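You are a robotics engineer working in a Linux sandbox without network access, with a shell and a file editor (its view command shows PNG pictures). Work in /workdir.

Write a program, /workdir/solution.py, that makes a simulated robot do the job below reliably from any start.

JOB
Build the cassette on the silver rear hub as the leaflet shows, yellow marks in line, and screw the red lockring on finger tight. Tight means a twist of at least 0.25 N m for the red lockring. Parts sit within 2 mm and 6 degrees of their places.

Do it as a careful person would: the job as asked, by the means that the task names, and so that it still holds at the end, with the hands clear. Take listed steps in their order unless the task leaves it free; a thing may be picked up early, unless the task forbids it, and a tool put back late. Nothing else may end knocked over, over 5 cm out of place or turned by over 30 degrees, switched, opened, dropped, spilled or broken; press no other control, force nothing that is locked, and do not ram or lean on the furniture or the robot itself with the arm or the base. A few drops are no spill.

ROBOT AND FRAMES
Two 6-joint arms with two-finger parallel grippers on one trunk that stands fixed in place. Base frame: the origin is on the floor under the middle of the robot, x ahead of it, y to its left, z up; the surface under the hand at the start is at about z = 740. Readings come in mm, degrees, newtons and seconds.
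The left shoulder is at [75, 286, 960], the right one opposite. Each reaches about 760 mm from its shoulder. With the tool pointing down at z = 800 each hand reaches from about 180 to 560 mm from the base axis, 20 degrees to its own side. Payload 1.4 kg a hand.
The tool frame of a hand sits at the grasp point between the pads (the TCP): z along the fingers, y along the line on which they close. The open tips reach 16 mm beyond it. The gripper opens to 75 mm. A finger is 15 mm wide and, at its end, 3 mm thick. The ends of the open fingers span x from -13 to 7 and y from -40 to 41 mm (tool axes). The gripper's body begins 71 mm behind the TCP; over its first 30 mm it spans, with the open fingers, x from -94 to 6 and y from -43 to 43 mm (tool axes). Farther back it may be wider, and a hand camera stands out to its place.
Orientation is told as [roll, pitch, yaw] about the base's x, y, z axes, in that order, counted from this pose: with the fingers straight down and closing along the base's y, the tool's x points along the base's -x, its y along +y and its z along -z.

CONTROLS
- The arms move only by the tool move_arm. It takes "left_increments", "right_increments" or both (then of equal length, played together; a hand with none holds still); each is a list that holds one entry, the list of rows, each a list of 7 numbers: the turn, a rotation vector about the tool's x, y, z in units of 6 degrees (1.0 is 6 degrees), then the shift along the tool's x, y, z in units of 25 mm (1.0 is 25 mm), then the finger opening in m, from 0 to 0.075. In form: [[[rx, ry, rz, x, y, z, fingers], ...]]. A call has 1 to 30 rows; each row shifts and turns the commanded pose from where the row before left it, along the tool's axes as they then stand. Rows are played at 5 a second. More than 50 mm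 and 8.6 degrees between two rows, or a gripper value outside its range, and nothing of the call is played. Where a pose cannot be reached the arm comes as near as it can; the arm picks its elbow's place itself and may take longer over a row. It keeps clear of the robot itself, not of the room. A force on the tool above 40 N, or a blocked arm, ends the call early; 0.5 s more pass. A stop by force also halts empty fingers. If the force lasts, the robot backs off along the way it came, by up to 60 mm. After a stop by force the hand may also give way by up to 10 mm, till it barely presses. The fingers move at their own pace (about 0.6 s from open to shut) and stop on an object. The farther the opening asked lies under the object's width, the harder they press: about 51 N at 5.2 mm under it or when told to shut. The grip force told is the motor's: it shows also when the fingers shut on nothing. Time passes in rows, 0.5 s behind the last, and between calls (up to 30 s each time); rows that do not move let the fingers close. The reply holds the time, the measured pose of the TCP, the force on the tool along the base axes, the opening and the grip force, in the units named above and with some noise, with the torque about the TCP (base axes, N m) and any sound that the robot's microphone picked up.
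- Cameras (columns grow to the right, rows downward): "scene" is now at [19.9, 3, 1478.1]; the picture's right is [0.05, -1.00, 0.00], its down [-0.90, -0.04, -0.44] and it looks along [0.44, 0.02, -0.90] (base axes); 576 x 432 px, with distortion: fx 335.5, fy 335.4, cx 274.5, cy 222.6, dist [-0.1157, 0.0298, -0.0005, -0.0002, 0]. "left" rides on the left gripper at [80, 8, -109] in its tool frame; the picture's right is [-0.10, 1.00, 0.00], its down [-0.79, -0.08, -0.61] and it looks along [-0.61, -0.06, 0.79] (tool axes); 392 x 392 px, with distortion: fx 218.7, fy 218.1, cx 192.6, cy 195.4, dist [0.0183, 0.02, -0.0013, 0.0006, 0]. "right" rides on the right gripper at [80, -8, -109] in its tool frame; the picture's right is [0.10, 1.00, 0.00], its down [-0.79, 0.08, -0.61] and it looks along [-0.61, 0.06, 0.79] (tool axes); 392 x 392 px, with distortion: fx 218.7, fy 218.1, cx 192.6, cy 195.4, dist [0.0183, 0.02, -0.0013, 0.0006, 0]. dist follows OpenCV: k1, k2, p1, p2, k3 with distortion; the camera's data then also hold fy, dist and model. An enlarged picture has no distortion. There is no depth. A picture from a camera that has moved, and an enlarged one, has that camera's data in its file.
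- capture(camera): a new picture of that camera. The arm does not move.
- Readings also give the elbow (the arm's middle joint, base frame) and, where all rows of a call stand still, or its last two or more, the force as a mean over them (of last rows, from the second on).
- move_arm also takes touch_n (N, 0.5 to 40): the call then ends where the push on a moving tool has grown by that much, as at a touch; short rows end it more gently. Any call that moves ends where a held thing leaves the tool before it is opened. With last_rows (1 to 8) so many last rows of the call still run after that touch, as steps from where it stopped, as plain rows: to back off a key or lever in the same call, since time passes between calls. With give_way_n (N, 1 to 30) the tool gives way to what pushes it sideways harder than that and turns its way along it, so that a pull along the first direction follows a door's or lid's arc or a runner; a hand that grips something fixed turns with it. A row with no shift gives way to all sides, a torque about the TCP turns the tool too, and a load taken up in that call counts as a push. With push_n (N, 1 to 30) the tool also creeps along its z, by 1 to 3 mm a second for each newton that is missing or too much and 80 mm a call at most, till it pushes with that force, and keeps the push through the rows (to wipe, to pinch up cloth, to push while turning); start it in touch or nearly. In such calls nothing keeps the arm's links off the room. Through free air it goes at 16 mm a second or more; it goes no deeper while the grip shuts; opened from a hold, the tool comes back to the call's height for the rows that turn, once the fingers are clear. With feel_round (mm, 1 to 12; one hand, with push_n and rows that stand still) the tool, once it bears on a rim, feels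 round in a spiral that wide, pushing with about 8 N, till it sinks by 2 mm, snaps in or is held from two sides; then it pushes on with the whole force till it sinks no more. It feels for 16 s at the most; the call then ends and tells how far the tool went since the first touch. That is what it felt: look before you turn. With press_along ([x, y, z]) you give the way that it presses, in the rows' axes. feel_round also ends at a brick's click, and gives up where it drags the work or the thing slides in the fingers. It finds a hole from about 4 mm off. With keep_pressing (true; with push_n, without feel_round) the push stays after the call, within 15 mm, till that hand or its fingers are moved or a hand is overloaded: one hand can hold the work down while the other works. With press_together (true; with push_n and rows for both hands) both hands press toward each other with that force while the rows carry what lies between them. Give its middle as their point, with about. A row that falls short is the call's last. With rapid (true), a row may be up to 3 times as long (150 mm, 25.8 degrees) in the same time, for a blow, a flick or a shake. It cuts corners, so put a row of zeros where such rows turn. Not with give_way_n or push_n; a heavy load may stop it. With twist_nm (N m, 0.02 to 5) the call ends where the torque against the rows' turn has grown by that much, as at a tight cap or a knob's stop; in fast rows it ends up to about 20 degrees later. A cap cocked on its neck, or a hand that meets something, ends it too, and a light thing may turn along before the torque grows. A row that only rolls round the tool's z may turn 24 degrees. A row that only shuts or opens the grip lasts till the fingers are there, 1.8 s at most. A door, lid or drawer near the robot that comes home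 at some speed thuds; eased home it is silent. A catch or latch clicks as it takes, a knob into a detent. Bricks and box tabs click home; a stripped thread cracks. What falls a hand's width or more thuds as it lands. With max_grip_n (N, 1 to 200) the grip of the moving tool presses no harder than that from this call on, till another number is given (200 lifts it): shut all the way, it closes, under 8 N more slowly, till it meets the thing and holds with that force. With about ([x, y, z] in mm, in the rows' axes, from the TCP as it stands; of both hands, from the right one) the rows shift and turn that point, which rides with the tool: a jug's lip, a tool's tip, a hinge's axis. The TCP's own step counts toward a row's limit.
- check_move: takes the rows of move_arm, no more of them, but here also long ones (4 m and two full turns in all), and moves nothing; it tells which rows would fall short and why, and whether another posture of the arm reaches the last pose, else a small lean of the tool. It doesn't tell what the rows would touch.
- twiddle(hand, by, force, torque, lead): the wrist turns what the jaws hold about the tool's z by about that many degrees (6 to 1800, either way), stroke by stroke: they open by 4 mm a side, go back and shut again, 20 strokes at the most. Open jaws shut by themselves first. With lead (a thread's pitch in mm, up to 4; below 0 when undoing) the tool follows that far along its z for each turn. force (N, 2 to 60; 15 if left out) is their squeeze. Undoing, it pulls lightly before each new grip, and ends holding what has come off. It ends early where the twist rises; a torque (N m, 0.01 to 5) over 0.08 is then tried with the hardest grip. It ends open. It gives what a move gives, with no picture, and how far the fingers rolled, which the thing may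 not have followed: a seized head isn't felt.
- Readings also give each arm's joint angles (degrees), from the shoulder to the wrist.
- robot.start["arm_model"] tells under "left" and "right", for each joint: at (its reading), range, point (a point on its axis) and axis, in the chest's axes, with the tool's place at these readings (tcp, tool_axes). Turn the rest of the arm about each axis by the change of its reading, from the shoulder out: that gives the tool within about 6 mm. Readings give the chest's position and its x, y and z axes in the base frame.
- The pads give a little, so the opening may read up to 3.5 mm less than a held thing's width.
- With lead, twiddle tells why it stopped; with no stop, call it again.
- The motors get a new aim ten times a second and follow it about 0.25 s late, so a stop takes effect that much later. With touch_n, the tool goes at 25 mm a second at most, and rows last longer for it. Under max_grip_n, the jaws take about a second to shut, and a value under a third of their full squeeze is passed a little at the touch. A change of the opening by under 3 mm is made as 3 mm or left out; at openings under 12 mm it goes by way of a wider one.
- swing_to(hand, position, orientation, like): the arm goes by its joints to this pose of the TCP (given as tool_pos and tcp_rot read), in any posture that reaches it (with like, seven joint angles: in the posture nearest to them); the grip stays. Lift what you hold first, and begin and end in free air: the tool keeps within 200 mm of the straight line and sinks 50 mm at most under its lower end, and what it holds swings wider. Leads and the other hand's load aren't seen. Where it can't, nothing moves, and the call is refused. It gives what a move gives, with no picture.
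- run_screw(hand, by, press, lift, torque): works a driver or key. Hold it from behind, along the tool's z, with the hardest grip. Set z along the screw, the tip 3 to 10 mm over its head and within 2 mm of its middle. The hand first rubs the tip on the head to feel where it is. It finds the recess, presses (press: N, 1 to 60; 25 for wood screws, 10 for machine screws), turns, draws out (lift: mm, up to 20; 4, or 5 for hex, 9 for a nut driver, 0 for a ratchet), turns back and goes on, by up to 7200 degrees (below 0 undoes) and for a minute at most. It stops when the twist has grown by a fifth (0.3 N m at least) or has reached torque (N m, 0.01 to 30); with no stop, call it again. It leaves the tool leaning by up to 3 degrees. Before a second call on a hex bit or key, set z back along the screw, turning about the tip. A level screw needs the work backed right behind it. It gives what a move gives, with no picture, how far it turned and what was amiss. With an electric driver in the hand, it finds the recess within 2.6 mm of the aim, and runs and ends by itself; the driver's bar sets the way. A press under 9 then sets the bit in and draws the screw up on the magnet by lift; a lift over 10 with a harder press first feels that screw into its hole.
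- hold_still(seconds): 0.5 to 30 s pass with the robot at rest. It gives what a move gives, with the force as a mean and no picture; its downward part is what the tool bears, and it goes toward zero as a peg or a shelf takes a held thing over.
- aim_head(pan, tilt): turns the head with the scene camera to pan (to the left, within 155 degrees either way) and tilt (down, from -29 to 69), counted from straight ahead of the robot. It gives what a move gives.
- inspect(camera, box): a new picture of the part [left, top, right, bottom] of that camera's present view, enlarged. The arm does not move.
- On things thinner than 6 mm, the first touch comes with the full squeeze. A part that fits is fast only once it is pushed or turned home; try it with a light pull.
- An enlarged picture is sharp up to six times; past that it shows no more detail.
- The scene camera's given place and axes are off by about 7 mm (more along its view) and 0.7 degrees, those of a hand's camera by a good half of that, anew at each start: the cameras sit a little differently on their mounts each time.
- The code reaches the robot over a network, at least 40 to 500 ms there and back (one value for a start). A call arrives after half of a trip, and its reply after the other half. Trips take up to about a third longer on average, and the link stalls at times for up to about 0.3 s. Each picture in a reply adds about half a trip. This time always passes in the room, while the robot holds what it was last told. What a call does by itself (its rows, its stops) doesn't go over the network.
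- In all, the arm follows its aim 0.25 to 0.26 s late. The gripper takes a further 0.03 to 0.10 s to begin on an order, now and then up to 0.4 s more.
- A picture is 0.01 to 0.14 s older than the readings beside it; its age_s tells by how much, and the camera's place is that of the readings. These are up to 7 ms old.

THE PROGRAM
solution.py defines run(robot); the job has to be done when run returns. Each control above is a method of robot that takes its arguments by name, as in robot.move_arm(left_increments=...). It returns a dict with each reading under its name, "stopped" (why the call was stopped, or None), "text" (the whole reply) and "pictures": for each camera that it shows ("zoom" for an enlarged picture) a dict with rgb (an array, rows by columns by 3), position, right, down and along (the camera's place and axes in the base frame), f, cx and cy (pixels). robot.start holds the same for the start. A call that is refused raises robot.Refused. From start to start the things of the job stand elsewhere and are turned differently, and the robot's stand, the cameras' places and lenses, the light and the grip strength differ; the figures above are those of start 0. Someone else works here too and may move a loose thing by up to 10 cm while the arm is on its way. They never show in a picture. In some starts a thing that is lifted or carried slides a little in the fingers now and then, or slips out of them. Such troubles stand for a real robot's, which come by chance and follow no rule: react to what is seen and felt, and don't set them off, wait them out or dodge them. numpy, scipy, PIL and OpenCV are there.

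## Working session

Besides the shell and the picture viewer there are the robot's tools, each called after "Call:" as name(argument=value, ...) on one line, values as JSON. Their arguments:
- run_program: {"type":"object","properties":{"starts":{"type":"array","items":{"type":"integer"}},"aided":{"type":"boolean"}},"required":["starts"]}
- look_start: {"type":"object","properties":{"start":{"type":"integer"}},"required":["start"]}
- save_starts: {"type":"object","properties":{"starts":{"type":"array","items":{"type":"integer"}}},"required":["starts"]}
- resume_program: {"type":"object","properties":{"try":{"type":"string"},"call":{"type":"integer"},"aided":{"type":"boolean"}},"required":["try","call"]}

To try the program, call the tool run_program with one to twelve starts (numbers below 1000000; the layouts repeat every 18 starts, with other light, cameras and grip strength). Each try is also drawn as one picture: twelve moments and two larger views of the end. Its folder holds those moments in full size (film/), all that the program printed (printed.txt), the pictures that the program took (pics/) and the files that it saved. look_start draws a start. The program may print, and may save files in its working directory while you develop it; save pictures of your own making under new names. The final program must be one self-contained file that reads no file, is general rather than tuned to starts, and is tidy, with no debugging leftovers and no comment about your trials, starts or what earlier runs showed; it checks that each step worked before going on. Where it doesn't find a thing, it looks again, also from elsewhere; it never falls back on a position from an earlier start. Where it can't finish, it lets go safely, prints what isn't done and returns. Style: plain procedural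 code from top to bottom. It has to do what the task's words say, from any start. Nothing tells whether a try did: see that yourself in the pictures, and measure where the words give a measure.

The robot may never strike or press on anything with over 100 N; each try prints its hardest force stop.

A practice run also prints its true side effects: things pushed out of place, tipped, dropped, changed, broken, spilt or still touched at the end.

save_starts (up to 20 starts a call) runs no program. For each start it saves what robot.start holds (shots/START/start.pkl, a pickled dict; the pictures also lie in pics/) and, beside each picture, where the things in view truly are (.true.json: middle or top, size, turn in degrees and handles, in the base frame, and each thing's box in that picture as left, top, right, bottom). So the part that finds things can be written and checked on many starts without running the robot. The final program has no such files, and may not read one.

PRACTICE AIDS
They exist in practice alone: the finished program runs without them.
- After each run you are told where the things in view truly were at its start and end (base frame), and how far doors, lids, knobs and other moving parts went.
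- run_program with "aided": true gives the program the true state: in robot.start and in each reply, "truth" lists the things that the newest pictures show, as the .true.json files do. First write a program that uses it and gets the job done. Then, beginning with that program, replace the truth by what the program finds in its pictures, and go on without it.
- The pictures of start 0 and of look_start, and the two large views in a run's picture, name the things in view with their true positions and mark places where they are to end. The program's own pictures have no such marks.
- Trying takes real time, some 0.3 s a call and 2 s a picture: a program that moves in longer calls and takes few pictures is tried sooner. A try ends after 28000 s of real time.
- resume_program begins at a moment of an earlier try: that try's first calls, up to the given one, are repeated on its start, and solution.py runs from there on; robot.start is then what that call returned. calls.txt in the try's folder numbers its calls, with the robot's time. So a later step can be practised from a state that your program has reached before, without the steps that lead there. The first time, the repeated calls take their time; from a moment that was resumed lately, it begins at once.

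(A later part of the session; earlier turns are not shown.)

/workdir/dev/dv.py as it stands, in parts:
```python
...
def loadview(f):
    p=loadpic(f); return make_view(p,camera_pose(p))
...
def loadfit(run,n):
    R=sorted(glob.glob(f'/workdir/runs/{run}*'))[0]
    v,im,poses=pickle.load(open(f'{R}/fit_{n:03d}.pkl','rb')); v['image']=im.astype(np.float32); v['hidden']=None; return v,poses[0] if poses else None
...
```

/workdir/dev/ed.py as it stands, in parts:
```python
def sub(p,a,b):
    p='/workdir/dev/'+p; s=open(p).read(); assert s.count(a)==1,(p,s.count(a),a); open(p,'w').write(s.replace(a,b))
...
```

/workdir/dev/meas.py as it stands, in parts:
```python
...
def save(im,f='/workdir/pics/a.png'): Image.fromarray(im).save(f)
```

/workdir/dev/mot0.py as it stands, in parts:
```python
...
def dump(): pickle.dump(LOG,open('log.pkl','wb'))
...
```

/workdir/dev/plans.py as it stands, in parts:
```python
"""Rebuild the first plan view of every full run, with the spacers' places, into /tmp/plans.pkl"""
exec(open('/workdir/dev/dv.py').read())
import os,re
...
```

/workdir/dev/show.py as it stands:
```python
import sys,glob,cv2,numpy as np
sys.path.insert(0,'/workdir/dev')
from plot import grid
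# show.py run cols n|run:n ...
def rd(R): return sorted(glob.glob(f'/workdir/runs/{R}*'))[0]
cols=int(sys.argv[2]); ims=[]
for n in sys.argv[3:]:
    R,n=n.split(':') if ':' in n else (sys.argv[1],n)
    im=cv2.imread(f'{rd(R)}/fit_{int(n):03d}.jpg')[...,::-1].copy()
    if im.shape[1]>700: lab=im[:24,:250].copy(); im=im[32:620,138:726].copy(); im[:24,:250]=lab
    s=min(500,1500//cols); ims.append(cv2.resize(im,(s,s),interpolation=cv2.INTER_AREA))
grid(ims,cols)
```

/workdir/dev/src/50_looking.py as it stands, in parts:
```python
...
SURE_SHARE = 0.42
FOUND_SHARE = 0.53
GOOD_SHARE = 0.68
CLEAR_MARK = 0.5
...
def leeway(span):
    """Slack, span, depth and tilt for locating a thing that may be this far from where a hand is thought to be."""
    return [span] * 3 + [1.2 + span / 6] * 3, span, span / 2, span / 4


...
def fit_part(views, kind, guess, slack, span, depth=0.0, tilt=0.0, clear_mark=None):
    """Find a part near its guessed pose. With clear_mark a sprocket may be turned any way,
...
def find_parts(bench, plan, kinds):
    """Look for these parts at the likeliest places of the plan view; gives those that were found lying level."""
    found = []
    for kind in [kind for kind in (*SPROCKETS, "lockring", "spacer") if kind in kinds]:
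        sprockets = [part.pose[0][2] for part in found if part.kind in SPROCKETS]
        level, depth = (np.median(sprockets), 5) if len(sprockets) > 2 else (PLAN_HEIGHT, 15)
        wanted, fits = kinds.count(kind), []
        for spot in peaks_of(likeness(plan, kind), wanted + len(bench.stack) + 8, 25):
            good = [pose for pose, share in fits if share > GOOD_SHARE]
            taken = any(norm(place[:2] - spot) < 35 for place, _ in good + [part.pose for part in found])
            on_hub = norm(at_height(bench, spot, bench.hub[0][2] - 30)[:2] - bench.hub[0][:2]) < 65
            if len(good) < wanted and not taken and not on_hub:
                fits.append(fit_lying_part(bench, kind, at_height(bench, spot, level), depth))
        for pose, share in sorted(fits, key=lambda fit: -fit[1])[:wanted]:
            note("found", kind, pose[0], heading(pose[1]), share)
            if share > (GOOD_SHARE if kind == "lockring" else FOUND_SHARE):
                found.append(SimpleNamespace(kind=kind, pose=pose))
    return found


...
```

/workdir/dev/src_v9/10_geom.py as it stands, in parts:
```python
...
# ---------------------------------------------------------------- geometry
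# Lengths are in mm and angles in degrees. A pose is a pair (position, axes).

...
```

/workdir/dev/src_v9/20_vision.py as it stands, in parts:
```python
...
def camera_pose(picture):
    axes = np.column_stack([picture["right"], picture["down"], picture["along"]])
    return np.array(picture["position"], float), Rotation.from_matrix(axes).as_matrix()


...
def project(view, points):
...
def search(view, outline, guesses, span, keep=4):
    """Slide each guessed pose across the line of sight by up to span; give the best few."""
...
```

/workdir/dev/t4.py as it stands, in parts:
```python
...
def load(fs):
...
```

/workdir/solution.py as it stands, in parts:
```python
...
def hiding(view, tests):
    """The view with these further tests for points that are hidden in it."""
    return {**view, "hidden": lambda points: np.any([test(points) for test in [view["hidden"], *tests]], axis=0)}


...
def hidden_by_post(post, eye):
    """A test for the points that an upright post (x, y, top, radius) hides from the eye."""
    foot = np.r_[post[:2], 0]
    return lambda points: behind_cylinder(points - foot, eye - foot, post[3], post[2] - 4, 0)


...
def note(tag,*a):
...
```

Call:
run_program(starts=[219,92,103,200,300,301,302,303], aided=true)

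```text
start 219: the program ran to its end; ended at 62 s after 44 calls; force stops 0; side effects: none; picture: runs/059_start219/film.png
truly, at the start (base frame, mm): twenty-eight-tooth sprocket middle [500.0, 420.0, 770.0], turned -78.0 degrees; black spacer ring middle [325.0, -30.0, 772.0], turned -90.0 degrees; twenty-four-tooth sprocket middle [505.0, 265.0, 770.0], turned -105.0 degrees; black spacer ring middle [325.0, -105.0, 772.0], turned -90.0 degrees; twenty-one-tooth sprocket middle [340.0, 430.0, 770.0], turned -70.0 degrees; black spacer ring middle [325.0, -180.0, 772.0], turned -90.0 degrees; nineteen-tooth sprocket middle [355.0, 305.0, 770.0], turned -98.0 degrees; black spacer ring middle [410.0, -30.0, 772.0], turned -90.0 degrees; seventeen-tooth sprocket middle [515.0, -45.0, 770.0], turned -76.0 degrees; black spacer ring middle [410.0, -105.0, 772.0], turned -90.0 degrees; fifteen-tooth sprocket middle [340.0, 195.0, 770.0], turned -108.0 degrees; black spacer ring middle [410.0, -180.0, 772.0], turned -90.0 degrees; thirteen-tooth sprocket middle [520.0, -240.0, 770.0], turned -81.0 degrees; eleven-tooth sprocket middle [520.0, -148.0, 771.0], turned -102.0 degrees; red lockring middle [375.0, -255.0, 766.0], turned -90.0 degrees; cassette job board middle [425.0, 95.0, 756.0], turned -90.0 degrees
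truly, at the end (base frame, mm): twenty-eight-tooth sprocket middle [500.0, 420.0, 770.0], turned -78.0 degrees; black spacer ring middle [325.0, -30.0, 772.0], turned -90.0 degrees; twenty-four-tooth sprocket middle [505.0, 265.0, 770.0], turned -105.0 degrees; black spacer ring middle [325.0, -105.0, 772.0], turned -90.0 degrees; twenty-one-tooth sprocket middle [340.0, 430.0, 770.0], turned -70.0 degrees; black spacer ring middle [325.0, -180.0, 772.0], turned -90.0 degrees; nineteen-tooth sprocket middle [355.0, 305.0, 770.0], turned -98.0 degrees; black spacer ring middle [410.0, -30.0, 772.0], turned -90.0 degrees; seventeen-tooth sprocket middle [515.0, -45.0, 770.0], turned -76.0 degrees; black spacer ring middle [410.0, -105.0, 772.0], turned -90.0 degrees; fifteen-tooth sprocket middle [340.0, 195.0, 770.0], turned -108.0 degrees; black spacer ring middle [410.0, -180.0, 772.0], turned -90.0 degrees; thirteen-tooth sprocket middle [520.0, -240.0, 770.0], turned -81.0 degrees; eleven-tooth sprocket middle [520.0, -148.0, 771.0], turned -102.0 degrees; red lockring middle [375.0, -255.0, 766.0], turned -90.0 degrees; silver rear hub middle [485.0, 95.0, 819.0], turned -90.0 degrees
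survey 15 15 calls 35 floor 762

start 92: the program ran to its end; ended at 61 s after 44 calls; force stops 0; side effects: none; picture: runs/059_start92/film.png
truly, at the start (base frame, mm): twenty-eight-tooth sprocket middle [450.0, 270.0, 770.0], turned -78.0 degrees; black spacer ring middle [275.0, -180.0, 772.0], turned -90.0 degrees; twenty-four-tooth sprocket middle [455.0, 115.0, 770.0], turned -105.0 degrees; black spacer ring middle [275.0, -255.0, 772.0], turned -90.0 degrees; twenty-one-tooth sprocket middle [290.0, 280.0, 770.0], turned -70.0 degrees; black spacer ring middle [275.0, -330.0, 772.0], turned -90.0 degrees; nineteen-tooth sprocket middle [305.0, 155.0, 770.0], turned -98.0 degrees; black spacer ring middle [360.0, -180.0, 772.0], turned -90.0 degrees; seventeen-tooth sprocket middle [465.0, -195.0, 770.0], turned -76.0 degrees; black spacer ring middle [360.0, -255.0, 772.0], turned -90.0 degrees; fifteen-tooth sprocket middle [290.0, 45.0, 770.0], turned -108.0 degrees; black spacer ring middle [360.0, -330.0, 772.0], turned -90.0 degrees; thirteen-tooth sprocket middle [470.0, -390.0, 770.0], turned -81.0 degrees; eleven-tooth sprocket middle [470.0, -298.0, 771.0], turned -102.0 degrees; red lockring middle [325.0, -405.0, 766.0], turned -90.0 degrees; cassette job board middle [375.0, -55.0, 756.0], turned -90.0 degrees
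truly, at the end (base frame, mm): twenty-eight-tooth sprocket middle [450.0, 270.0, 770.0], turned -78.0 degrees; black spacer ring middle [275.0, -180.0, 772.0], turned -90.0 degrees; twenty-four-tooth sprocket middle [455.0, 115.0, 770.0], turned -105.0 degrees; black spacer ring middle [275.0, -255.0, 772.0], turned -90.0 degrees; twenty-one-tooth sprocket middle [290.0, 280.0, 770.0], turned -70.0 degrees; black spacer ring middle [275.0, -330.0, 772.0], turned -90.0 degrees; nineteen-tooth sprocket middle [305.0, 155.0, 770.0], turned -98.0 degrees; black spacer ring middle [360.0, -180.0, 772.0], turned -90.0 degrees; seventeen-tooth sprocket middle [465.0, -195.0, 770.0], turned -76.0 degrees; black spacer ring middle [360.0, -255.0, 772.0], turned -90.0 degrees; fifteen-tooth sprocket middle [290.0, 45.0, 770.0], turned -108.0 degrees; black spacer ring middle [360.0, -330.0, 772.0], turned -90.0 degrees; thirteen-tooth sprocket middle [470.0, -390.0, 770.0], turned -81.0 degrees; eleven-tooth sprocket middle [470.0, -298.0, 771.0], turned -102.0 degrees; red lockring middle [325.0, -405.0, 766.0], turned -90.0 degrees; silver rear hub middle [435.0, -55.0, 819.0], turned -90.0 degrees
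survey 15 15 calls 36 floor 757

start 103: the program ran to its end; ended at 79 s after 44 calls; force stops 0; side effects: none; picture: runs/059_start103/film.png
truly, at the start (base frame, mm): twenty-eight-tooth sprocket middle [450.0, 420.0, 770.0], turned -78.0 degrees; black spacer ring middle [275.0, -30.0, 772.0], turned -90.0 degrees; twenty-four-tooth sprocket middle [455.0, 265.0, 770.0], turned -105.0 degrees; black spacer ring middle [275.0, -105.0, 772.0], turned -90.0 degrees; twenty-one-tooth sprocket middle [290.0, 430.0, 770.0], turned -70.0 degrees; black spacer ring middle [275.0, -180.0, 772.0], turned -90.0 degrees; nineteen-tooth sprocket middle [305.0, 305.0, 770.0], turned -98.0 degrees; black spacer ring middle [360.0, -30.0, 772.0], turned -90.0 degrees; seventeen-tooth sprocket middle [465.0, -45.0, 770.0], turned -76.0 degrees; black spacer ring middle [360.0, -105.0, 772.0], turned -90.0 degrees; fifteen-tooth sprocket middle [290.0, 195.0, 770.0], turned -108.0 degrees; black spacer ring middle [360.0, -180.0, 772.0], turned -90.0 degrees; thirteen-tooth sprocket middle [470.0, -240.0, 770.0], turned -81.0 degrees; eleven-tooth sprocket middle [470.0, -148.0, 771.0], turned -102.0 degrees; red lockring middle [325.0, -255.0, 766.0], turned -90.0 degrees; silver rear hub middle [435.0, 95.0, 819.0], turned -90.0 degrees
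truly, at the end (base frame, mm): twenty-eight-tooth sprocket middle [450.0, 420.0, 770.0], turned -78.0 degrees; black spacer ring middle [275.0, -30.0, 772.0], turned -90.0 degrees; twenty-four-tooth sprocket middle [455.0, 265.0, 770.0], turned -105.0 degrees; black spacer ring middle [275.0, -105.0, 772.0], turned -90.0 degrees; twenty-one-tooth sprocket middle [290.0, 430.0, 770.0], turned -70.0 degrees; black spacer ring middle [275.0, -180.0, 772.0], turned -90.0 degrees; nineteen-tooth sprocket middle [305.0, 305.0, 770.0], turned -98.0 degrees; black spacer ring middle [360.0, -30.0, 772.0], turned -90.0 degrees; seventeen-tooth sprocket middle [465.0, -45.0, 770.0], turned -76.0 degrees; black spacer ring middle [360.0, -105.0, 772.0], turned -90.0 degrees; fifteen-tooth sprocket middle [290.0, 195.0, 770.0], turned -108.0 degrees; black spacer ring middle [360.0, -180.0, 772.0], turned -90.0 degrees; thirteen-tooth sprocket middle [470.0, -240.0, 770.0], turned -81.0 degrees; eleven-tooth sprocket middle [470.0, -148.0, 771.0], turned -102.0 degrees; red lockring middle [325.0, -255.0, 766.0], turned -90.0 degrees; silver rear hub middle [435.0, 95.0, 819.0], turned -90.0 degrees
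survey 15 15 calls 36 floor 728

start 200: the program ran to its end; ended at 69 s after 42 calls; force stops 0; side effects: none; picture: runs/059_start200/film.png
truly, at the start (base frame, mm): twenty-eight-tooth sprocket middle [450.0, 270.0, 770.0], turned -78.0 degrees; black spacer ring middle [275.0, -180.0, 772.0], turned -90.0 degrees; twenty-four-tooth sprocket middle [455.0, 115.0, 770.0], turned -105.0 degrees; black spacer ring middle [275.0, -255.0, 772.0], turned -90.0 degrees; twenty-one-tooth sprocket middle [290.0, 280.0, 770.0], turned -70.0 degrees; black spacer ring middle [275.0, -330.0, 772.0], turned -90.0 degrees; nineteen-tooth sprocket middle [305.0, 155.0, 770.0], turned -98.0 degrees; black spacer ring middle [360.0, -180.0, 772.0], turned -90.0 degrees; seventeen-tooth sprocket middle [465.0, -195.0, 770.0], turned -76.0 degrees; black spacer ring middle [360.0, -255.0, 772.0], turned -90.0 degrees; fifteen-tooth sprocket middle [290.0, 45.0, 770.0], turned -108.0 degrees; black spacer ring middle [360.0, -330.0, 772.0], turned -90.0 degrees; thirteen-tooth sprocket middle [470.0, -390.0, 770.0], turned -81.0 degrees; eleven-tooth sprocket middle [470.0, -298.0, 771.0], turned -102.0 degrees; red lockring middle [325.0, -405.0, 766.0], turned -90.0 degrees; silver rear hub middle [435.0, -55.0, 819.0], turned -90.0 degrees
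truly, at the end (base frame, mm): twenty-eight-tooth sprocket middle [450.0, 270.0, 770.0], turned -78.0 degrees; black spacer ring middle [275.0, -180.0, 772.0], turned -90.0 degrees; twenty-four-tooth sprocket middle [455.0, 115.0, 770.0], turned -105.0 degrees; black spacer ring middle [275.0, -255.0, 772.0], turned -90.0 degrees; twenty-one-tooth sprocket middle [290.0, 280.0, 770.0], turned -70.0 degrees; black spacer ring middle [275.0, -330.0, 772.0], turned -90.0 degrees; nineteen-tooth sprocket middle [305.0, 155.0, 770.0], turned -98.0 degrees; black spacer ring middle [360.0, -180.0, 772.0], turned -90.0 degrees; seventeen-tooth sprocket middle [465.0, -195.0, 770.0], turned -76.0 degrees; black spacer ring middle [360.0, -255.0, 772.0], turned -90.0 degrees; fifteen-tooth sprocket middle [290.0, 45.0, 770.0], turned -108.0 degrees; black spacer ring middle [360.0, -330.0, 772.0], turned -90.0 degrees; thirteen-tooth sprocket middle [470.0, -390.0, 770.0], turned -81.0 degrees; eleven-tooth sprocket middle [470.0, -298.0, 771.0], turned -102.0 degrees; red lockring middle [325.0, -405.0, 766.0], turned -90.0 degrees; silver rear hub middle [435.0, -55.0, 819.0], turned -90.0 degrees
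survey 15 15 calls 34 floor 746

start 300: the program ran to its end; ended at 68 s after 43 calls; force stops 0; side effects: none; picture: runs/059_start300/film.png
truly, at the start (base frame, mm): twenty-eight-tooth sprocket middle [500.0, 220.0, 770.0], turned -78.0 degrees; black spacer ring middle [325.0, -230.0, 772.0], turned -90.0 degrees; twenty-four-tooth sprocket middle [505.0, 65.0, 770.0], turned -105.0 degrees; black spacer ring middle [325.0, -305.0, 772.0], turned -90.0 degrees; twenty-one-tooth sprocket middle [340.0, 230.0, 770.0], turned -70.0 degrees; black spacer ring middle [325.0, -380.0, 772.0], turned -90.0 degrees; nineteen-tooth sprocket middle [355.0, 105.0, 770.0], turned -98.0 degrees; black spacer ring middle [410.0, -230.0, 772.0], turned -90.0 degrees; seventeen-tooth sprocket middle [515.0, -245.0, 770.0], turned -76.0 degrees; black spacer ring middle [410.0, -305.0, 772.0], turned -90.0 degrees; fifteen-tooth sprocket middle [340.0, -5.0, 770.0], turned -108.0 degrees; black spacer ring middle [410.0, -380.0, 772.0], turned -90.0 degrees; thirteen-tooth sprocket middle [520.0, -440.0, 770.0], turned -81.0 degrees; eleven-tooth sprocket middle [520.0, -348.0, 771.0], turned -102.0 degrees; red lockring middle [375.0, -455.0, 766.0], turned -90.0 degrees; cassette job board middle [425.0, -105.0, 756.0], turned -90.0 degrees
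truly, at the end (base frame, mm): twenty-eight-tooth sprocket middle [500.0, 220.0, 770.0], turned -78.0 degrees; black spacer ring middle [325.0, -230.0, 772.0], turned -90.0 degrees; twenty-four-tooth sprocket middle [505.0, 65.0, 770.0], turned -105.0 degrees; black spacer ring middle [325.0, -305.0, 772.0], turned -90.0 degrees; twenty-one-tooth sprocket middle [340.0, 230.0, 770.0], turned -70.0 degrees; black spacer ring middle [325.0, -380.0, 772.0], turned -90.0 degrees; nineteen-tooth sprocket middle [355.0, 105.0, 770.0], turned -98.0 degrees; black spacer ring middle [410.0, -230.0, 772.0], turned -90.0 degrees; seventeen-tooth sprocket middle [515.0, -245.0, 770.0], turned -76.0 degrees; black spacer ring middle [410.0, -305.0, 772.0], turned -90.0 degrees; fifteen-tooth sprocket middle [340.0, -5.0, 770.0], turned -108.0 degrees; black spacer ring middle [410.0, -380.0, 772.0], turned -90.0 degrees; thirteen-tooth sprocket middle [520.0, -440.0, 770.0], turned -81.0 degrees; eleven-tooth sprocket middle [520.0, -348.0, 771.0], turned -102.0 degrees; red lockring middle [375.0, -455.0, 766.0], turned -90.0 degrees; silver rear hub middle [485.0, -105.0, 819.0], turned -90.0 degrees
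survey 15 15 calls 35 floor 752

start 301: the program ran to its end; ended at 62 s after 42 calls; force stops 0; side effects: none; picture: runs/059_start301/film.png
truly, at the start (base frame, mm): twenty-eight-tooth sprocket middle [450.0, 420.0, 770.0], turned -78.0 degrees; black spacer ring middle [275.0, -30.0, 772.0], turned -90.0 degrees; twenty-four-tooth sprocket middle [455.0, 265.0, 770.0], turned -105.0 degrees; black spacer ring middle [275.0, -105.0, 772.0], turned -90.0 degrees; twenty-one-tooth sprocket middle [290.0, 430.0, 770.0], turned -70.0 degrees; black spacer ring middle [275.0, -180.0, 772.0], turned -90.0 degrees; nineteen-tooth sprocket middle [305.0, 305.0, 770.0], turned -98.0 degrees; black spacer ring middle [360.0, -30.0, 772.0], turned -90.0 degrees; seventeen-tooth sprocket middle [465.0, -45.0, 770.0], turned -76.0 degrees; black spacer ring middle [360.0, -105.0, 772.0], turned -90.0 degrees; fifteen-tooth sprocket middle [290.0, 195.0, 770.0], turned -108.0 degrees; black spacer ring middle [360.0, -180.0, 772.0], turned -90.0 degrees; thirteen-tooth sprocket middle [470.0, -240.0, 770.0], turned -81.0 degrees; eleven-tooth sprocket middle [470.0, -148.0, 771.0], turned -102.0 degrees; red lockring middle [325.0, -255.0, 766.0], turned -90.0 degrees; silver rear hub middle [435.0, 95.0, 819.0], turned -90.0 degrees
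truly, at the end (base frame, mm): twenty-eight-tooth sprocket middle [450.0, 420.0, 770.0], turned -78.0 degrees; black spacer ring middle [275.0, -30.0, 772.0], turned -90.0 degrees; twenty-four-tooth sprocket middle [455.0, 265.0, 770.0], turned -105.0 degrees; black spacer ring middle [275.0, -105.0, 772.0], turned -90.0 degrees; twenty-one-tooth sprocket middle [290.0, 430.0, 770.0], turned -70.0 degrees; black spacer ring middle [275.0, -180.0, 772.0], turned -90.0 degrees; nineteen-tooth sprocket middle [305.0, 305.0, 770.0], turned -98.0 degrees; black spacer ring middle [360.0, -30.0, 772.0], turned -90.0 degrees; seventeen-tooth sprocket middle [465.0, -45.0, 770.0], turned -76.0 degrees; black spacer ring middle [360.0, -105.0, 772.0], turned -90.0 degrees; fifteen-tooth sprocket middle [290.0, 195.0, 770.0], turned -108.0 degrees; black spacer ring middle [360.0, -180.0, 772.0], turned -90.0 degrees; thirteen-tooth sprocket middle [470.0, -240.0, 770.0], turned -81.0 degrees; eleven-tooth sprocket middle [470.0, -148.0, 771.0], turned -102.0 degrees; red lockring middle [325.0, -255.0, 766.0], turned -90.0 degrees; silver rear hub middle [435.0, 95.0, 819.0], turned -90.0 degrees
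survey 15 15 calls 34 floor 762

start 302: the program ran to its end; ended at 59 s after 45 calls; force stops 0; side effects: none; picture: runs/059_start302/film.png
truly, at the start (base frame, mm): twenty-eight-tooth sprocket middle [550.0, 270.0, 770.0], turned -78.0 degrees; black spacer ring middle [375.0, -180.0, 772.0], turned -90.0 degrees; twenty-four-tooth sprocket middle [555.0, 115.0, 770.0], turned -105.0 degrees; black spacer ring middle [375.0, -255.0, 772.0], turned -90.0 degrees; twenty-one-tooth sprocket middle [390.0, 280.0, 770.0], turned -70.0 degrees; black spacer ring middle [375.0, -330.0, 772.0], turned -90.0 degrees; nineteen-tooth sprocket middle [405.0, 155.0, 770.0], turned -98.0 degrees; black spacer ring middle [460.0, -180.0, 772.0], turned -90.0 degrees; seventeen-tooth sprocket middle [565.0, -195.0, 770.0], turned -76.0 degrees; black spacer ring middle [460.0, -255.0, 772.0], turned -90.0 degrees; fifteen-tooth sprocket middle [390.0, 45.0, 770.0], turned -108.0 degrees; black spacer ring middle [460.0, -330.0, 772.0], turned -90.0 degrees; thirteen-tooth sprocket middle [570.0, -390.0, 770.0], turned -81.0 degrees; eleven-tooth sprocket middle [570.0, -298.0, 771.0], turned -102.0 degrees; red lockring middle [425.0, -405.0, 766.0], turned -90.0 degrees; cassette job board middle [475.0, -55.0, 756.0], turned -90.0 degrees
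truly, at the end (base frame, mm): twenty-eight-tooth sprocket middle [550.0, 270.0, 770.0], turned -78.0 degrees; black spacer ring middle [375.0, -180.0, 772.0], turned -90.0 degrees; twenty-four-tooth sprocket middle [555.0, 115.0, 770.0], turned -105.0 degrees; black spacer ring middle [375.0, -255.0, 772.0], turned -90.0 degrees; twenty-one-tooth sprocket middle [390.0, 280.0, 770.0], turned -70.0 degrees; black spacer ring middle [375.0, -330.0, 772.0], turned -90.0 degrees; nineteen-tooth sprocket middle [405.0, 155.0, 770.0], turned -98.0 degrees; black spacer ring middle [460.0, -180.0, 772.0], turned -90.0 degrees; seventeen-tooth sprocket middle [565.0, -195.0, 770.0], turned -76.0 degrees; black spacer ring middle [460.0, -255.0, 772.0], turned -90.0 degrees; fifteen-tooth sprocket middle [390.0, 45.0, 770.0], turned -108.0 degrees; black spacer ring middle [460.0, -330.0, 772.0], turned -90.0 degrees; thirteen-tooth sprocket middle [570.0, -390.0, 770.0], turned -81.0 degrees; eleven-tooth sprocket middle [570.0, -298.0, 771.0], turned -102.0 degrees; red lockring middle [425.0, -405.0, 766.0], turned -90.0 degrees; silver rear hub middle [535.0, -55.0, 819.0], turned -90.0 degrees
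survey 15 15 calls 37 floor 750

start 303: the program ran to its end; ended at 63 s after 42 calls; force stops 0; side effects: none; picture: runs/059_start303/film.png
truly, at the start (base frame, mm): twenty-eight-tooth sprocket middle [450.0, 270.0, 770.0], turned -78.0 degrees; black spacer ring middle [275.0, -180.0, 772.0], turned -90.0 degrees; twenty-four-tooth sprocket middle [455.0, 115.0, 770.0], turned -105.0 degrees; black spacer ring middle [275.0, -255.0, 772.0], turned -90.0 degrees; twenty-one-tooth sprocket middle [290.0, 280.0, 770.0], turned -70.0 degrees; black spacer ring middle [275.0, -330.0, 772.0], turned -90.0 degrees; nineteen-tooth sprocket middle [305.0, 155.0, 770.0], turned -98.0 degrees; black spacer ring middle [360.0, -180.0, 772.0], turned -90.0 degrees; seventeen-tooth sprocket middle [465.0, -195.0, 770.0], turned -76.0 degrees; black spacer ring middle [360.0, -255.0, 772.0], turned -90.0 degrees; fifteen-tooth sprocket middle [290.0, 45.0, 770.0], turned -108.0 degrees; black spacer ring middle [360.0, -330.0, 772.0], turned -90.0 degrees; thirteen-tooth sprocket middle [470.0, -390.0, 770.0], turned -81.0 degrees; eleven-tooth sprocket middle [470.0, -298.0, 771.0], turned -102.0 degrees; red lockring middle [325.0, -405.0, 766.0], turned -90.0 degrees; silver rear hub middle [435.0, -55.0, 819.0], turned -90.0 degrees
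truly, at the end (base frame, mm): twenty-eight-tooth sprocket middle [450.0, 270.0, 770.0], turned -78.0 degrees; black spacer ring middle [275.0, -180.0, 772.0], turned -90.0 degrees; twenty-four-tooth sprocket middle [455.0, 115.0, 770.0], turned -105.0 degrees; black spacer ring middle [275.0, -255.0, 772.0], turned -90.0 degrees; twenty-one-tooth sprocket middle [290.0, 280.0, 770.0], turned -70.0 degrees; black spacer ring middle [275.0, -330.0, 772.0], turned -90.0 degrees; nineteen-tooth sprocket middle [305.0, 155.0, 770.0], turned -98.0 degrees; black spacer ring middle [360.0, -180.0, 772.0], turned -90.0 degrees; seventeen-tooth sprocket middle [465.0, -195.0, 770.0], turned -76.0 degrees; black spacer ring middle [360.0, -255.0, 772.0], turned -90.0 degrees; fifteen-tooth sprocket middle [290.0, 45.0, 770.0], turned -108.0 degrees; black spacer ring middle [360.0, -330.0, 772.0], turned -90.0 degrees; thirteen-tooth sprocket middle [470.0, -390.0, 770.0], turned -81.0 degrees; eleven-tooth sprocket middle [470.0, -298.0, 771.0], turned -102.0 degrees; red lockring middle [325.0, -405.0, 766.0], turned -90.0 degrees; silver rear hub middle [435.0, -55.0, 819.0], turned -90.0 degrees
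survey 15 15 calls 34 floor 754
```

```bash
cd /workdir && python3 - <<'EOF'
import glob,re
v=[]
for f in glob.glob('runs/0[45]*_start*/log.txt'):
    s=[]
    for l in open(f):
        if 'survey' in l: break
        m=re.search(r'found spacer \[[^\]]*\] \S+ (\S+)$',l.strip())
        if m and float(m[1])>0: s.append(float(m[1]))
    if len(s)>=6: v.append((min(s[-6:]),f.split('/')[1]))
print(len(v),sorted(v)[:16])
EOF
grep -h "found spacer" runs/059_start219/log.txt runs/059_start92/log.txt; grep -c . runs/059_start200/log.txt; grep "hub hand" runs/059_*/log.txt | cut -c1-110; python3 dev/show.py 057_start200 2 4 5 2>&1 | tail -2
```

```text
82 [(0.53, '057_start207'), (0.54, '045_start80'), (0.55, '047_start90'), (0.55, '056_start90'), (0.56, '049_start62'), (0.56, '053_start90'), (0.56, '059_start300'), (0.57, '059_start302'), (0.59, '051_start102'), (0.6, '049_start63'), (0.61, '049_start69'), (0.61, '049_start73'), (0.61, '051_start90'), (0.62, '045_start81'), (0.62, '045_start88'), (0.62, '053_start99')]
[35 17s] found spacer [425.1 -36.4 782.1] 0.07 0.73
[35 17s] found spacer [ 426.1 -112.5  782.4] -0.14 0.70
[35 17s] found spacer [ 426.2 -188.6  783.4] -0.16 0.69
[35 17s] found spacer [ 338.7 -112.6  782.9] 0.15 0.69
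[35 17s] found spacer [338.3 -36.6 782.4] 0.60 0.64
[35 17s] found spacer [ 339.5 -188.6  783.2] 0.05 0.62
[36 20s] found spacer [ 363.3 -333.1  783.6] 1.95 0.89
[36 20s] found spacer [ 277.2 -184.4  780.1] -0.19 0.89
[36 20s] found spacer [ 278.8 -334.8  782.2] 1.37 0.84
[36 20s] found spacer [ 278.7 -260.2  779.4] 0.37 0.73
[36 20s] found spacer [ 362.8 -183.1  780.1] 0.20 0.72
[36 20s] found spacer [ 364.8 -259.4  778.6] 1.88 0.68
38
runs/059_start103/log.txt:[39 49s] hub hand #2 0.77 [2.3 0.4 7.1 1.9 1.5 0. ]
runs/059_start103/log.txt:[40 49s] hub hand #3 0.82 [ 0.1 -0.2 -0.  -0.   0.1 -0. ]
runs/059_start103/log.txt:[43 68s] hub hand #5 0.73 [ 1.1  0.1 18.4  0.1  0.   2. ]
runs/059_start103/log.txt:[44 68s] hub hand #6 0.80 [ 0.3  0.5 -0.8 -0.2  0.   0.1]
runs/059_start200/log.txt:[37 42s] hub hand #2 0.85 [ 17.7 -13.4   7.4  -1.8   2.1  -0.3]
runs/059_start200/log.txt:[38 42s] hub hand #3 0.89 [ 0.  -0.2 -0.5  0.   0.  -0. ]
runs/059_start200/log.txt:[41 59s] hub hand #5 0.79 [21.2 -9.3 -6.  -1.8  4.2  0.1]
runs/059_start200/log.txt:[42 59s] hub hand #6 0.90 [ 0.3  0.2 -0.4 -0.1 -0.  -0. ]
runs/059_start219/log.txt:[38 34s] hub hand #2 0.84 [ -4.2  -0.1 -15.4  -0.4   0.2  -1.2]
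runs/059_start219/log.txt:[39 34s] hub hand #3 0.88 [ 0.1  0.1  0.2  0.1  0.1 -0. ]
runs/059_start219/log.txt:[43 54s] hub hand #5 0.81 [ 1.2 15.7  0.9  1.3 -4.5  1.8]
runs/059_start219/log.txt:[44 54s] hub hand #6 0.87 [-0.1  0.4 -0.2 -0.1  0.  -0.1]
runs/059_start300/log.txt:[38 40s] hub hand #2 0.66 [  9.2  -6.7 -10.6   0.6  -7.   -3.4]
runs/059_start300/log.txt:[39 40s] hub hand #3 0.81 [ 0.1 -0.7 -1.   0.5  0.3 -0.1]
runs/059_start300/log.txt:[42 58s] hub hand #5 0.78 [19.4  6.4  1.5  2.  -3.1 -0.9]
runs/059_start300/log.txt:[43 58s] hub hand #6 0.86 [-0.1  0.5 -0.4 -0.   0.1  0.1]
runs/059_start301/log.txt:[37 35s] hub hand #2 0.80 [ -9.8  -6.4 -24.1   1.5   2.6  -1. ]
runs/059_start301/log.txt:[38 35s] hub hand #3 0.88 [ 0.2 -0.1  0.1  0.   0.2 -0.1]
runs/059_start301/log.txt:[41 52s] hub hand #5 0.83 [ -9.4  -8.3 -13.8  -0.3   1.5   1.2]
runs/059_start301/log.txt:[42 52s] hub hand #6 0.84 [ 0.3  0.2 -0.4 -0.1 -0.   0. ]
runs/059_start302/log.txt:[40 34s] hub hand #2 0.84 [ -6.6  18.8 -12.2   0.3   4.2   1.3]
runs/059_start302/log.txt:[41 34s] hub hand #3 0.87 [ 0.1 -0.  -0.   0.1  0.1  0. ]
runs/059_start302/log.txt:[44 49s] hub hand #5 0.71 [ 0.4 19.1  6.4  3.1 -1.7  1.6]
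runs/059_start302/log.txt:[45 49s] hub hand #6 0.81 [ 0.   0.5 -0.4  0.1  0.1  0.1]
runs/059_start303/log.txt:[37 34s] hub hand #2 0.80 [ -3.7   0.7 -12.6   2.1   4.1   0.8]
runs/059_start303/log.txt:[38 34s] hub hand #3 0.87 [ 0.1 -0.4 -0.9  0.2  0.1  0. ]
runs/059_start303/log.txt:[41 53s] hub hand #5 0.77 [ -3.1   0.  -11.4  -1.4   0.5   1.2]
runs/059_start303/log.txt:[42 53s] hub hand #6 0.81 [ 0.1  0.5 -0.3 -0.   0.2  0.2]
runs/059_start92/log.txt:[39 34s] hub hand #2 0.82 [ 4.9 -0.6 -4.8 -0.5  2.6 -0.5]
runs/059_start92/log.txt:[40 34s] hub hand #3 0.85 [ 0.1 -0.1 -0.7  0.1  0.  -0.2]
runs/059_start92/log.txt:[43 51s] hub hand #5 0.76 [  5.    5.1 -18.4  -0.5   5.   -0.4]
runs/059_start92/log.txt:[44 51s] hub hand #6 0.86 [ 0.2  0.3 -0.6 -0.1 -0.1  0. ]
```

View /workdir/pics/a.png

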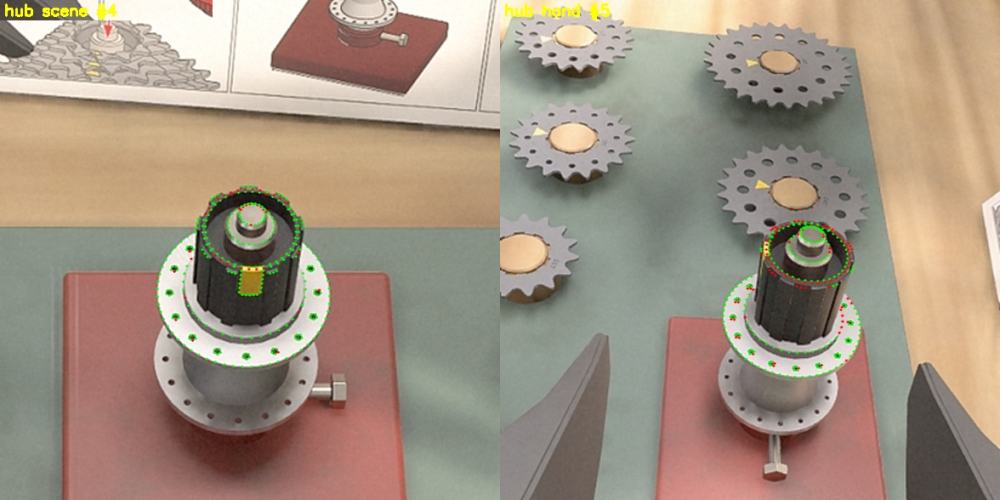

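```bash
cd /workdir && cat > /tmp/sp.py <<'EOF'
exec(open('/workdir/dev/dv.py').read())
import os,re
truth=pickle.load(open('/tmp/ptruth.pkl','rb'))
data=[]
for name,T in truth.items():
    R='/workdir/runs/'+name
    names=sorted((f for f in os.listdir(R+'/pics') if f.endswith('.json') and 'true' not in f),key=lambda f:int(f.split('_')[0]))
    sc=[i for i,f in enumerate(names) if 'scene' in f and not f.startswith('000')]
    for stage,i in [('first',sc[0])]+[('late',j) for j in sc if j>300][-1:]:
        best={}
        for f in names[i+9:i+45]:
            if 'zoom' not in f: break
            p=json.load(open(R+'/pics/'+f))
            if p['position'][2]<1400 or p['f']<1300: continue
            v={'pose':camera_pose(p),'f':np.array([p['f']]*2),'centre':np.array([p['cx'],p['cy']]),'dist':None}
            for j,t in enumerate(T):
                u=project(v,np.r_[t,773.]); d=np.abs((u-[288,216])/[288,216]).max()
                if d<.65 and d<best.get(j,(9,))[0]: best[j]=(d,f)
        for j,(d,f) in best.items(): data.append((name,stage,R+'/pics/'+f.replace('.json','.png'),T[j]))
print(len(data))
out=[]
for name,stage,f,t in data:
    v=loadview(f); place=np.r_[t,773.]
    pose,share=fit_part([v],'spacer',(place,np.eye(3)),[20,20,12,1,1,30],13,12,0,-np.inf)
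    out.append((name,stage,f,pose,share))
pickle.dump(out,open('/tmp/sp.pkl','wb'))
for st in('first','late'):
    s=np.array([o[4] for o in out if o[1]==st]); print(st,len(s),np.histogram(s,np.arange(.2,1.01,.05))[0])
EOF
time python3 /tmp/sp.py
```

```text
640
first 600 [  0   0   0   0   0   0   0   8  62 167 142  93  74  50   4   0]
late 40 [ 0  1 12 18  3  0  0  0  0  1  0  2  2  1  0  0]
real	1m15.321s
user	1m0.946s
sys	0m6.498s
```

```bash
cd /workdir && python3 - <<'EOF'
import glob,re,collections,numpy as np
D=collections.defaultdict(list)
for f in glob.glob('runs/04[2589]_start*/log.txt')+glob.glob('runs/05[1367]_start*/log.txt'):
    kind=None; last=None
    for l in open(f):
        w=l.split()
        if len(w)>3 and w[2]=='PART': kind=w[3]
        m=re.search(r'\] (held|sight|hub hand|hub scene|seated|ring) #(\d+) ([\d.]+)',l)
        if m: D[m[1]].append((float(m[3]),kind,f.split('/')[1],int(m[2])))
for k,v in D.items():
    s=np.array([x[0] for x in v]); print(k,len(v),np.percentile(s,[0.1,1,5,50]))
    seen=set(); n=0
    for x in sorted(v,key=lambda x:x[0]):
        if x[1:3] in seen: continue
        seen.add(x[1:3]); print('    ',x); n+=1
        if n>9: break
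EOF
grep -h TROUBLE runs/04[2589]_start*/log.txt runs/05[1367]_start*/log.txt | grep -v forced | sed 's/^.*TROUBLE//' | sed 's/[0-9]*-tooth sprocket/SPR/' | cut -c1-90 | sort | uniq -c | sort -rn | head -30
```

```text
hub scene 1111 [0.6211 0.65   0.68   0.81  ]
     (0.56, '17', '042_start69', 215)
     (0.62, 'spacer', '042_start69', 253)
     (0.63, '13', '045_start82', 374)
     (0.63, '13', '042_start69', 345)
     (0.63, '13', '042_start60', 383)
     (0.63, 'spacer', '045_start87', 231)
     (0.64, '13', '057_start207', 300)
     (0.64, '17', '057_start209', 196)
     (0.65, '13', '045_start78', 314)
     (0.65, 'spacer', '042_start72', 213)
hub hand 7703 [0.47 0.51 0.55 0.68]
     (0.46, 'lockring', '042_start76', 420)
     (0.46, '17', '045_start79', 209)
     (0.47, 'lockring', '042_start61', 492)
     (0.47, 'spacer', '042_start76', 208)
     (0.47, 'lockring', '045_start79', 454)
     (0.47, '15', '045_start86', 349)
     (0.47, 'spacer', '045_start80', 180)
     (0.48, 'lockring', '042_start73', 542)
     (0.48, '17', '042_start60', 258)
     (0.48, '13', '042_start76', 354)
sight 4789 [0.32 0.55 0.66 0.86]
     (0.17, 'spacer', '051_start92', 318)
     (0.19, 'spacer', '051_start106', 123)
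     (0.21, '24', '042_start74', 61)
     (0.28, 'spacer', '051_start91', 49)
     (0.32, '17', '045_start82', 260)
     (0.32, '24', '042_start69', 62)
     (0.37, 'lockring', '042_start72', 383)
     (0.42, 'spacer', '056_start95', 310)
     (0.44, 'lockring', '056_start92', 603)
     (0.47, 'spacer', '042_start62', 79)
held 4454 [0.39   0.4953 0.57   0.75  ]
     (0.23, '24', '051_start102', 67)
     (0.37, 'spacer', '057_start208', 80)
     (0.39, 'spacer', '057_start201', 48)
     (0.42, 'spacer', '051_start102', 214)
     (0.44, 'spacer', '045_start82', 162)
     (0.45, 'spacer', '042_start72', 90)
     (0.45, 'spacer', '056_start98', 84)
     (0.45, 'spacer', '057_start210', 60)
     (0.45, 'spacer', '056_start103', 157)
     (0.46, 'spacer', '048_start108', 70)
seated 848 [0.13   0.2194 0.64   0.83  ]
     (0.13, '28', '042_start66', 25)
     (0.17, '28', '051_start90', 15)
     (0.17, '28', '051_start97', 15)
     (0.17, '28', '051_start99', 15)
     (0.18, '21', '051_start102', 134)
     (0.19, '28', '051_start96', 16)
     (0.21, '21', '051_start106', 174)
     (0.23, '21', '051_start90', 109)
     (0.23, '28', '051_start93', 14)
     (0.25, '17', '051_start99', 276)
ring 914 [0.71 0.74 0.78 0.91]
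     (0.71, 'lockring', '057_start208', 551)
     (0.72, 'lockring', '045_start82', 529)
     (0.73, 'lockring', '042_start63', 470)
     (0.74, 'lockring', '042_start62', 508)
     (0.75, 'lockring', '045_start79', 410)
     (0.76, 'lockring', '056_start98', 617)
     (0.77, 'lockring', '045_start80', 465)
     (0.78, 'lockring', '057_start206', 476)
     (0.78, 'lockring', '057_start202', 428)
     (0.79, 'lockring', '042_start73', 528)
     28  neither hand can get at the fallen SPR
      9  the right arm was short of its aim
      8  the fingers missed the fallen SPR
      6  the SPR doesn't rest safely on the hub
      5  the fallen spacer can't be made out
      5  neither hand can get at the fallen spacer
      4  there is no free way for the left arm
      4  the spacer is not where it was
      4  the fingers missed the fallen spacer
      4  the fallen lockring can't be made out
      3  the spacer doesn't go onto the splines
      3  the lockring is not where it was
      3  the lockring can't be found
      3  the SPR is not where it was
      3  the SPR can't be made out on the hub
      2  the spacer can't be made out on the hub
      2  the right arm was stopped in row 7 (right hand): the held thing left the tool; the comman
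      2  the right arm was stopped in row 4 (right hand): the force on the tool passed its limit a
      2  the fallen SPR can't be made out
      2  the SPR doesn't go onto the splines
      1  the spacer doesn't stay on its pedestal
      1  the right hand's camera and the scene camera disagree
      1  the right hand doesn't come to rest at the spacer
      1  the right arm was stopped in row 5 (right hand): the held thing left the tool; the comman
      1  the right arm was stopped in row 4 (right hand): the held thing left the tool; the comman
      1  the right arm was stopped in row 3 (right hand): the force on the tool passed its limit a
      1  the right arm was stopped in row 16 (right hand): the arm was blocked (forearm on somethi
      1  the left arm was stopped in row 7 (left hand): the held thing left the tool; the commande
      1  the left arm was stopped in row 6 (left hand): the held thing left the tool; the commande
      1  the left arm was short of its aim
```

```bash
cd /workdir && grep -E "held #(7[0-9]|8[0-9]) " runs/057_start208/log.txt | cut -c1-100; grep -E "held #(4[0-9]|5[0-2]) " runs/057_start201/log.txt | cut -c1-100; python3 dev/show.py 057_start208 3 78 79 80 && cp pics/a.png pics/b.png; python3 dev/show.py 057_start201 3 46 47 48; python3 -c "
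from PIL import Image
a,b=Image.open('pics/b.png'),Image.open('pics/a.png'); c=Image.new('RGB',(a.width,a.height+b.height)); c.paste(a,(0,0)); c.paste(b,(0,a.height)); c.save('pics/a.png')"; grep -n "def sight_held" -A16 dev/src/85_placing.py
```

```text
[135 253s] held #72 0.42 [-0.9  1.7  0.4 -1.1 -0.3 -0. ]
[139 259s] held #76 0.39 [ 0.7 -1.8 -0.3  0.8  0.5  0. ]
[144 271s] held #80 0.37 [ 0.2  0.8  0.2 -0.2  0.5 -0. ]
[148 278s] held #84 0.45 [ 0.5 -1.  -0.2  0.9  1.   0. ]
[152 283s] held #88 0.40 [ 0.1 -0.1 -0.3 -0.9 -0.4 -0. ]
[103 164s] held #40 0.66 [-0.1 -0.1  0.1  0.2  0.1 -0. ]
[107 169s] held #44 0.57 [ 0.1  0.1 -0.  -0.2 -0.   0. ]
[112 179s] held #48 0.39 [ 0.3 -0.2 -0.4 -0.6 -0.1  0. ]
57:def sight_held(bench, hand, span):
58-    """Find the held part near the hub, and so its place in the hand."""
59-    kind = hand.held.kind
60-    views = [] if is_pinched(kind) else [bearings_from_hub(bench, hand, span)]
61-    guess = compose(true_pose(hand), hand.held.grip)
62-    views += [look(bench, camera, guess[0], radius_of(kind) + span + 8) for camera in ("scene", OTHER[hand.name])]
63-    seen, share = fit_part(views, kind, guess, *leeway(span), CLEAR_MARK if span > 10 else None)
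64-    note("held", views, [(part_outline(kind), seen)], share, difference(seen, guess))
65-    if share < HELD_SHARE or not is_gripping(hand, kind):
66-        raise Trouble(f"the {name_of(kind)} can't be made out in the hand")
67-    hand.held.grip = relative(true_pose(hand), seen)
68-    note("on hub", *held_on_hub(bench, hand))
69-
70-
71-def over_hub(bench, hand, height, yaw=0.0):
72-    """The tool's pose that holds the part in line with the hub, its underside this high over the freehub."""
73-    part = (height + height_of(hand.held.kind)) * UP, hand.held.grasp.tip @ about("z", hand.held.yaw + yaw)
```

View /workdir/pics/a.png

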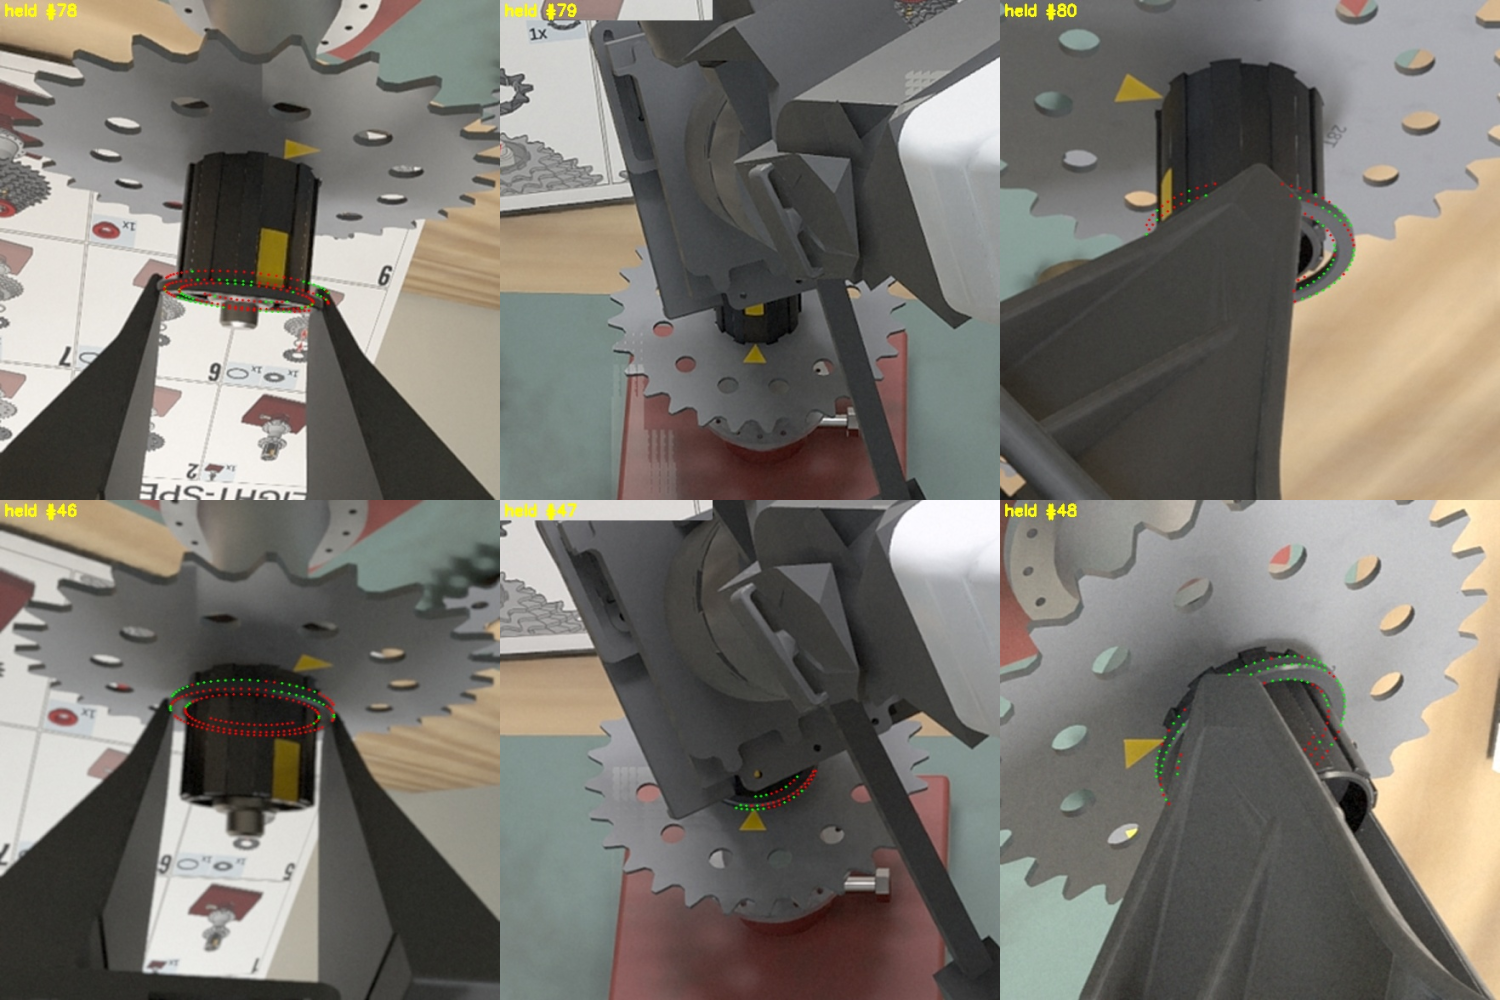

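```bash
cd /workdir && cat > /tmp/ed3.py <<'EOF'
import sys; sys.path.insert(0,'/workdir/dev')
from ed import *
sub('src/50_looking.py','''            if share > (GOOD_SHARE if kind == "lockring" else FOUND_SHARE):''','''            if share > {"spacer": SPACER_SHARE, "lockring": GOOD_SHARE}.get(kind, FOUND_SHARE):''')
sub('src/50_looking.py','''FOUND_SHARE = 0.53
''','''SPACER_SHARE = 0.48
FOUND_SHARE = 0.53
''')
sub('src/85_placing.py','''    seen, share = fit_part(views, kind, guess, *leeway(span), CLEAR_MARK if span > 10 else None)
''','''    views = [hiding(view, [hidden_by_post((*bench.hub[0], 15.0), view["pose"][0])]) for view in views]
    seen, share = fit_part(views, kind, guess, *leeway(span), CLEAR_MARK if span > 10 else None)
''')
EOF
python3 /tmp/ed3.py && cat > dev/e_hide.py <<'EOF'

_find_parts=find_parts
def find_parts(bench,plan,kinds):
    found=_find_parts(bench,plan,kinds)
    if not bench.stack:
        k=['spacer',19,'lockring'][int(abs(bench.robot.start['left_tool_pos'][0]*10))%3]
        gone=min([p for p in found if p.kind==k],key=lambda p:p.pose[0][1]+p.pose[0][0]); note('HIDE',k,gone.pose[0])
        found=[p for p in found if p is not gone]
    return found
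EOF
cat dev/full.py | wc -c; dev/mk.sh dev/e_hide.py && python3 dev/lint.py solution.py
```

```text
1
unused local finger_outline {'eye'}
unused local pick {None}
unused local come_to_fallen {None}
unused local take_fallen {None}
unused local retrieve {None}
unused local note {'w'}
unused ['restore', 'run', 'snap', 'time']
```

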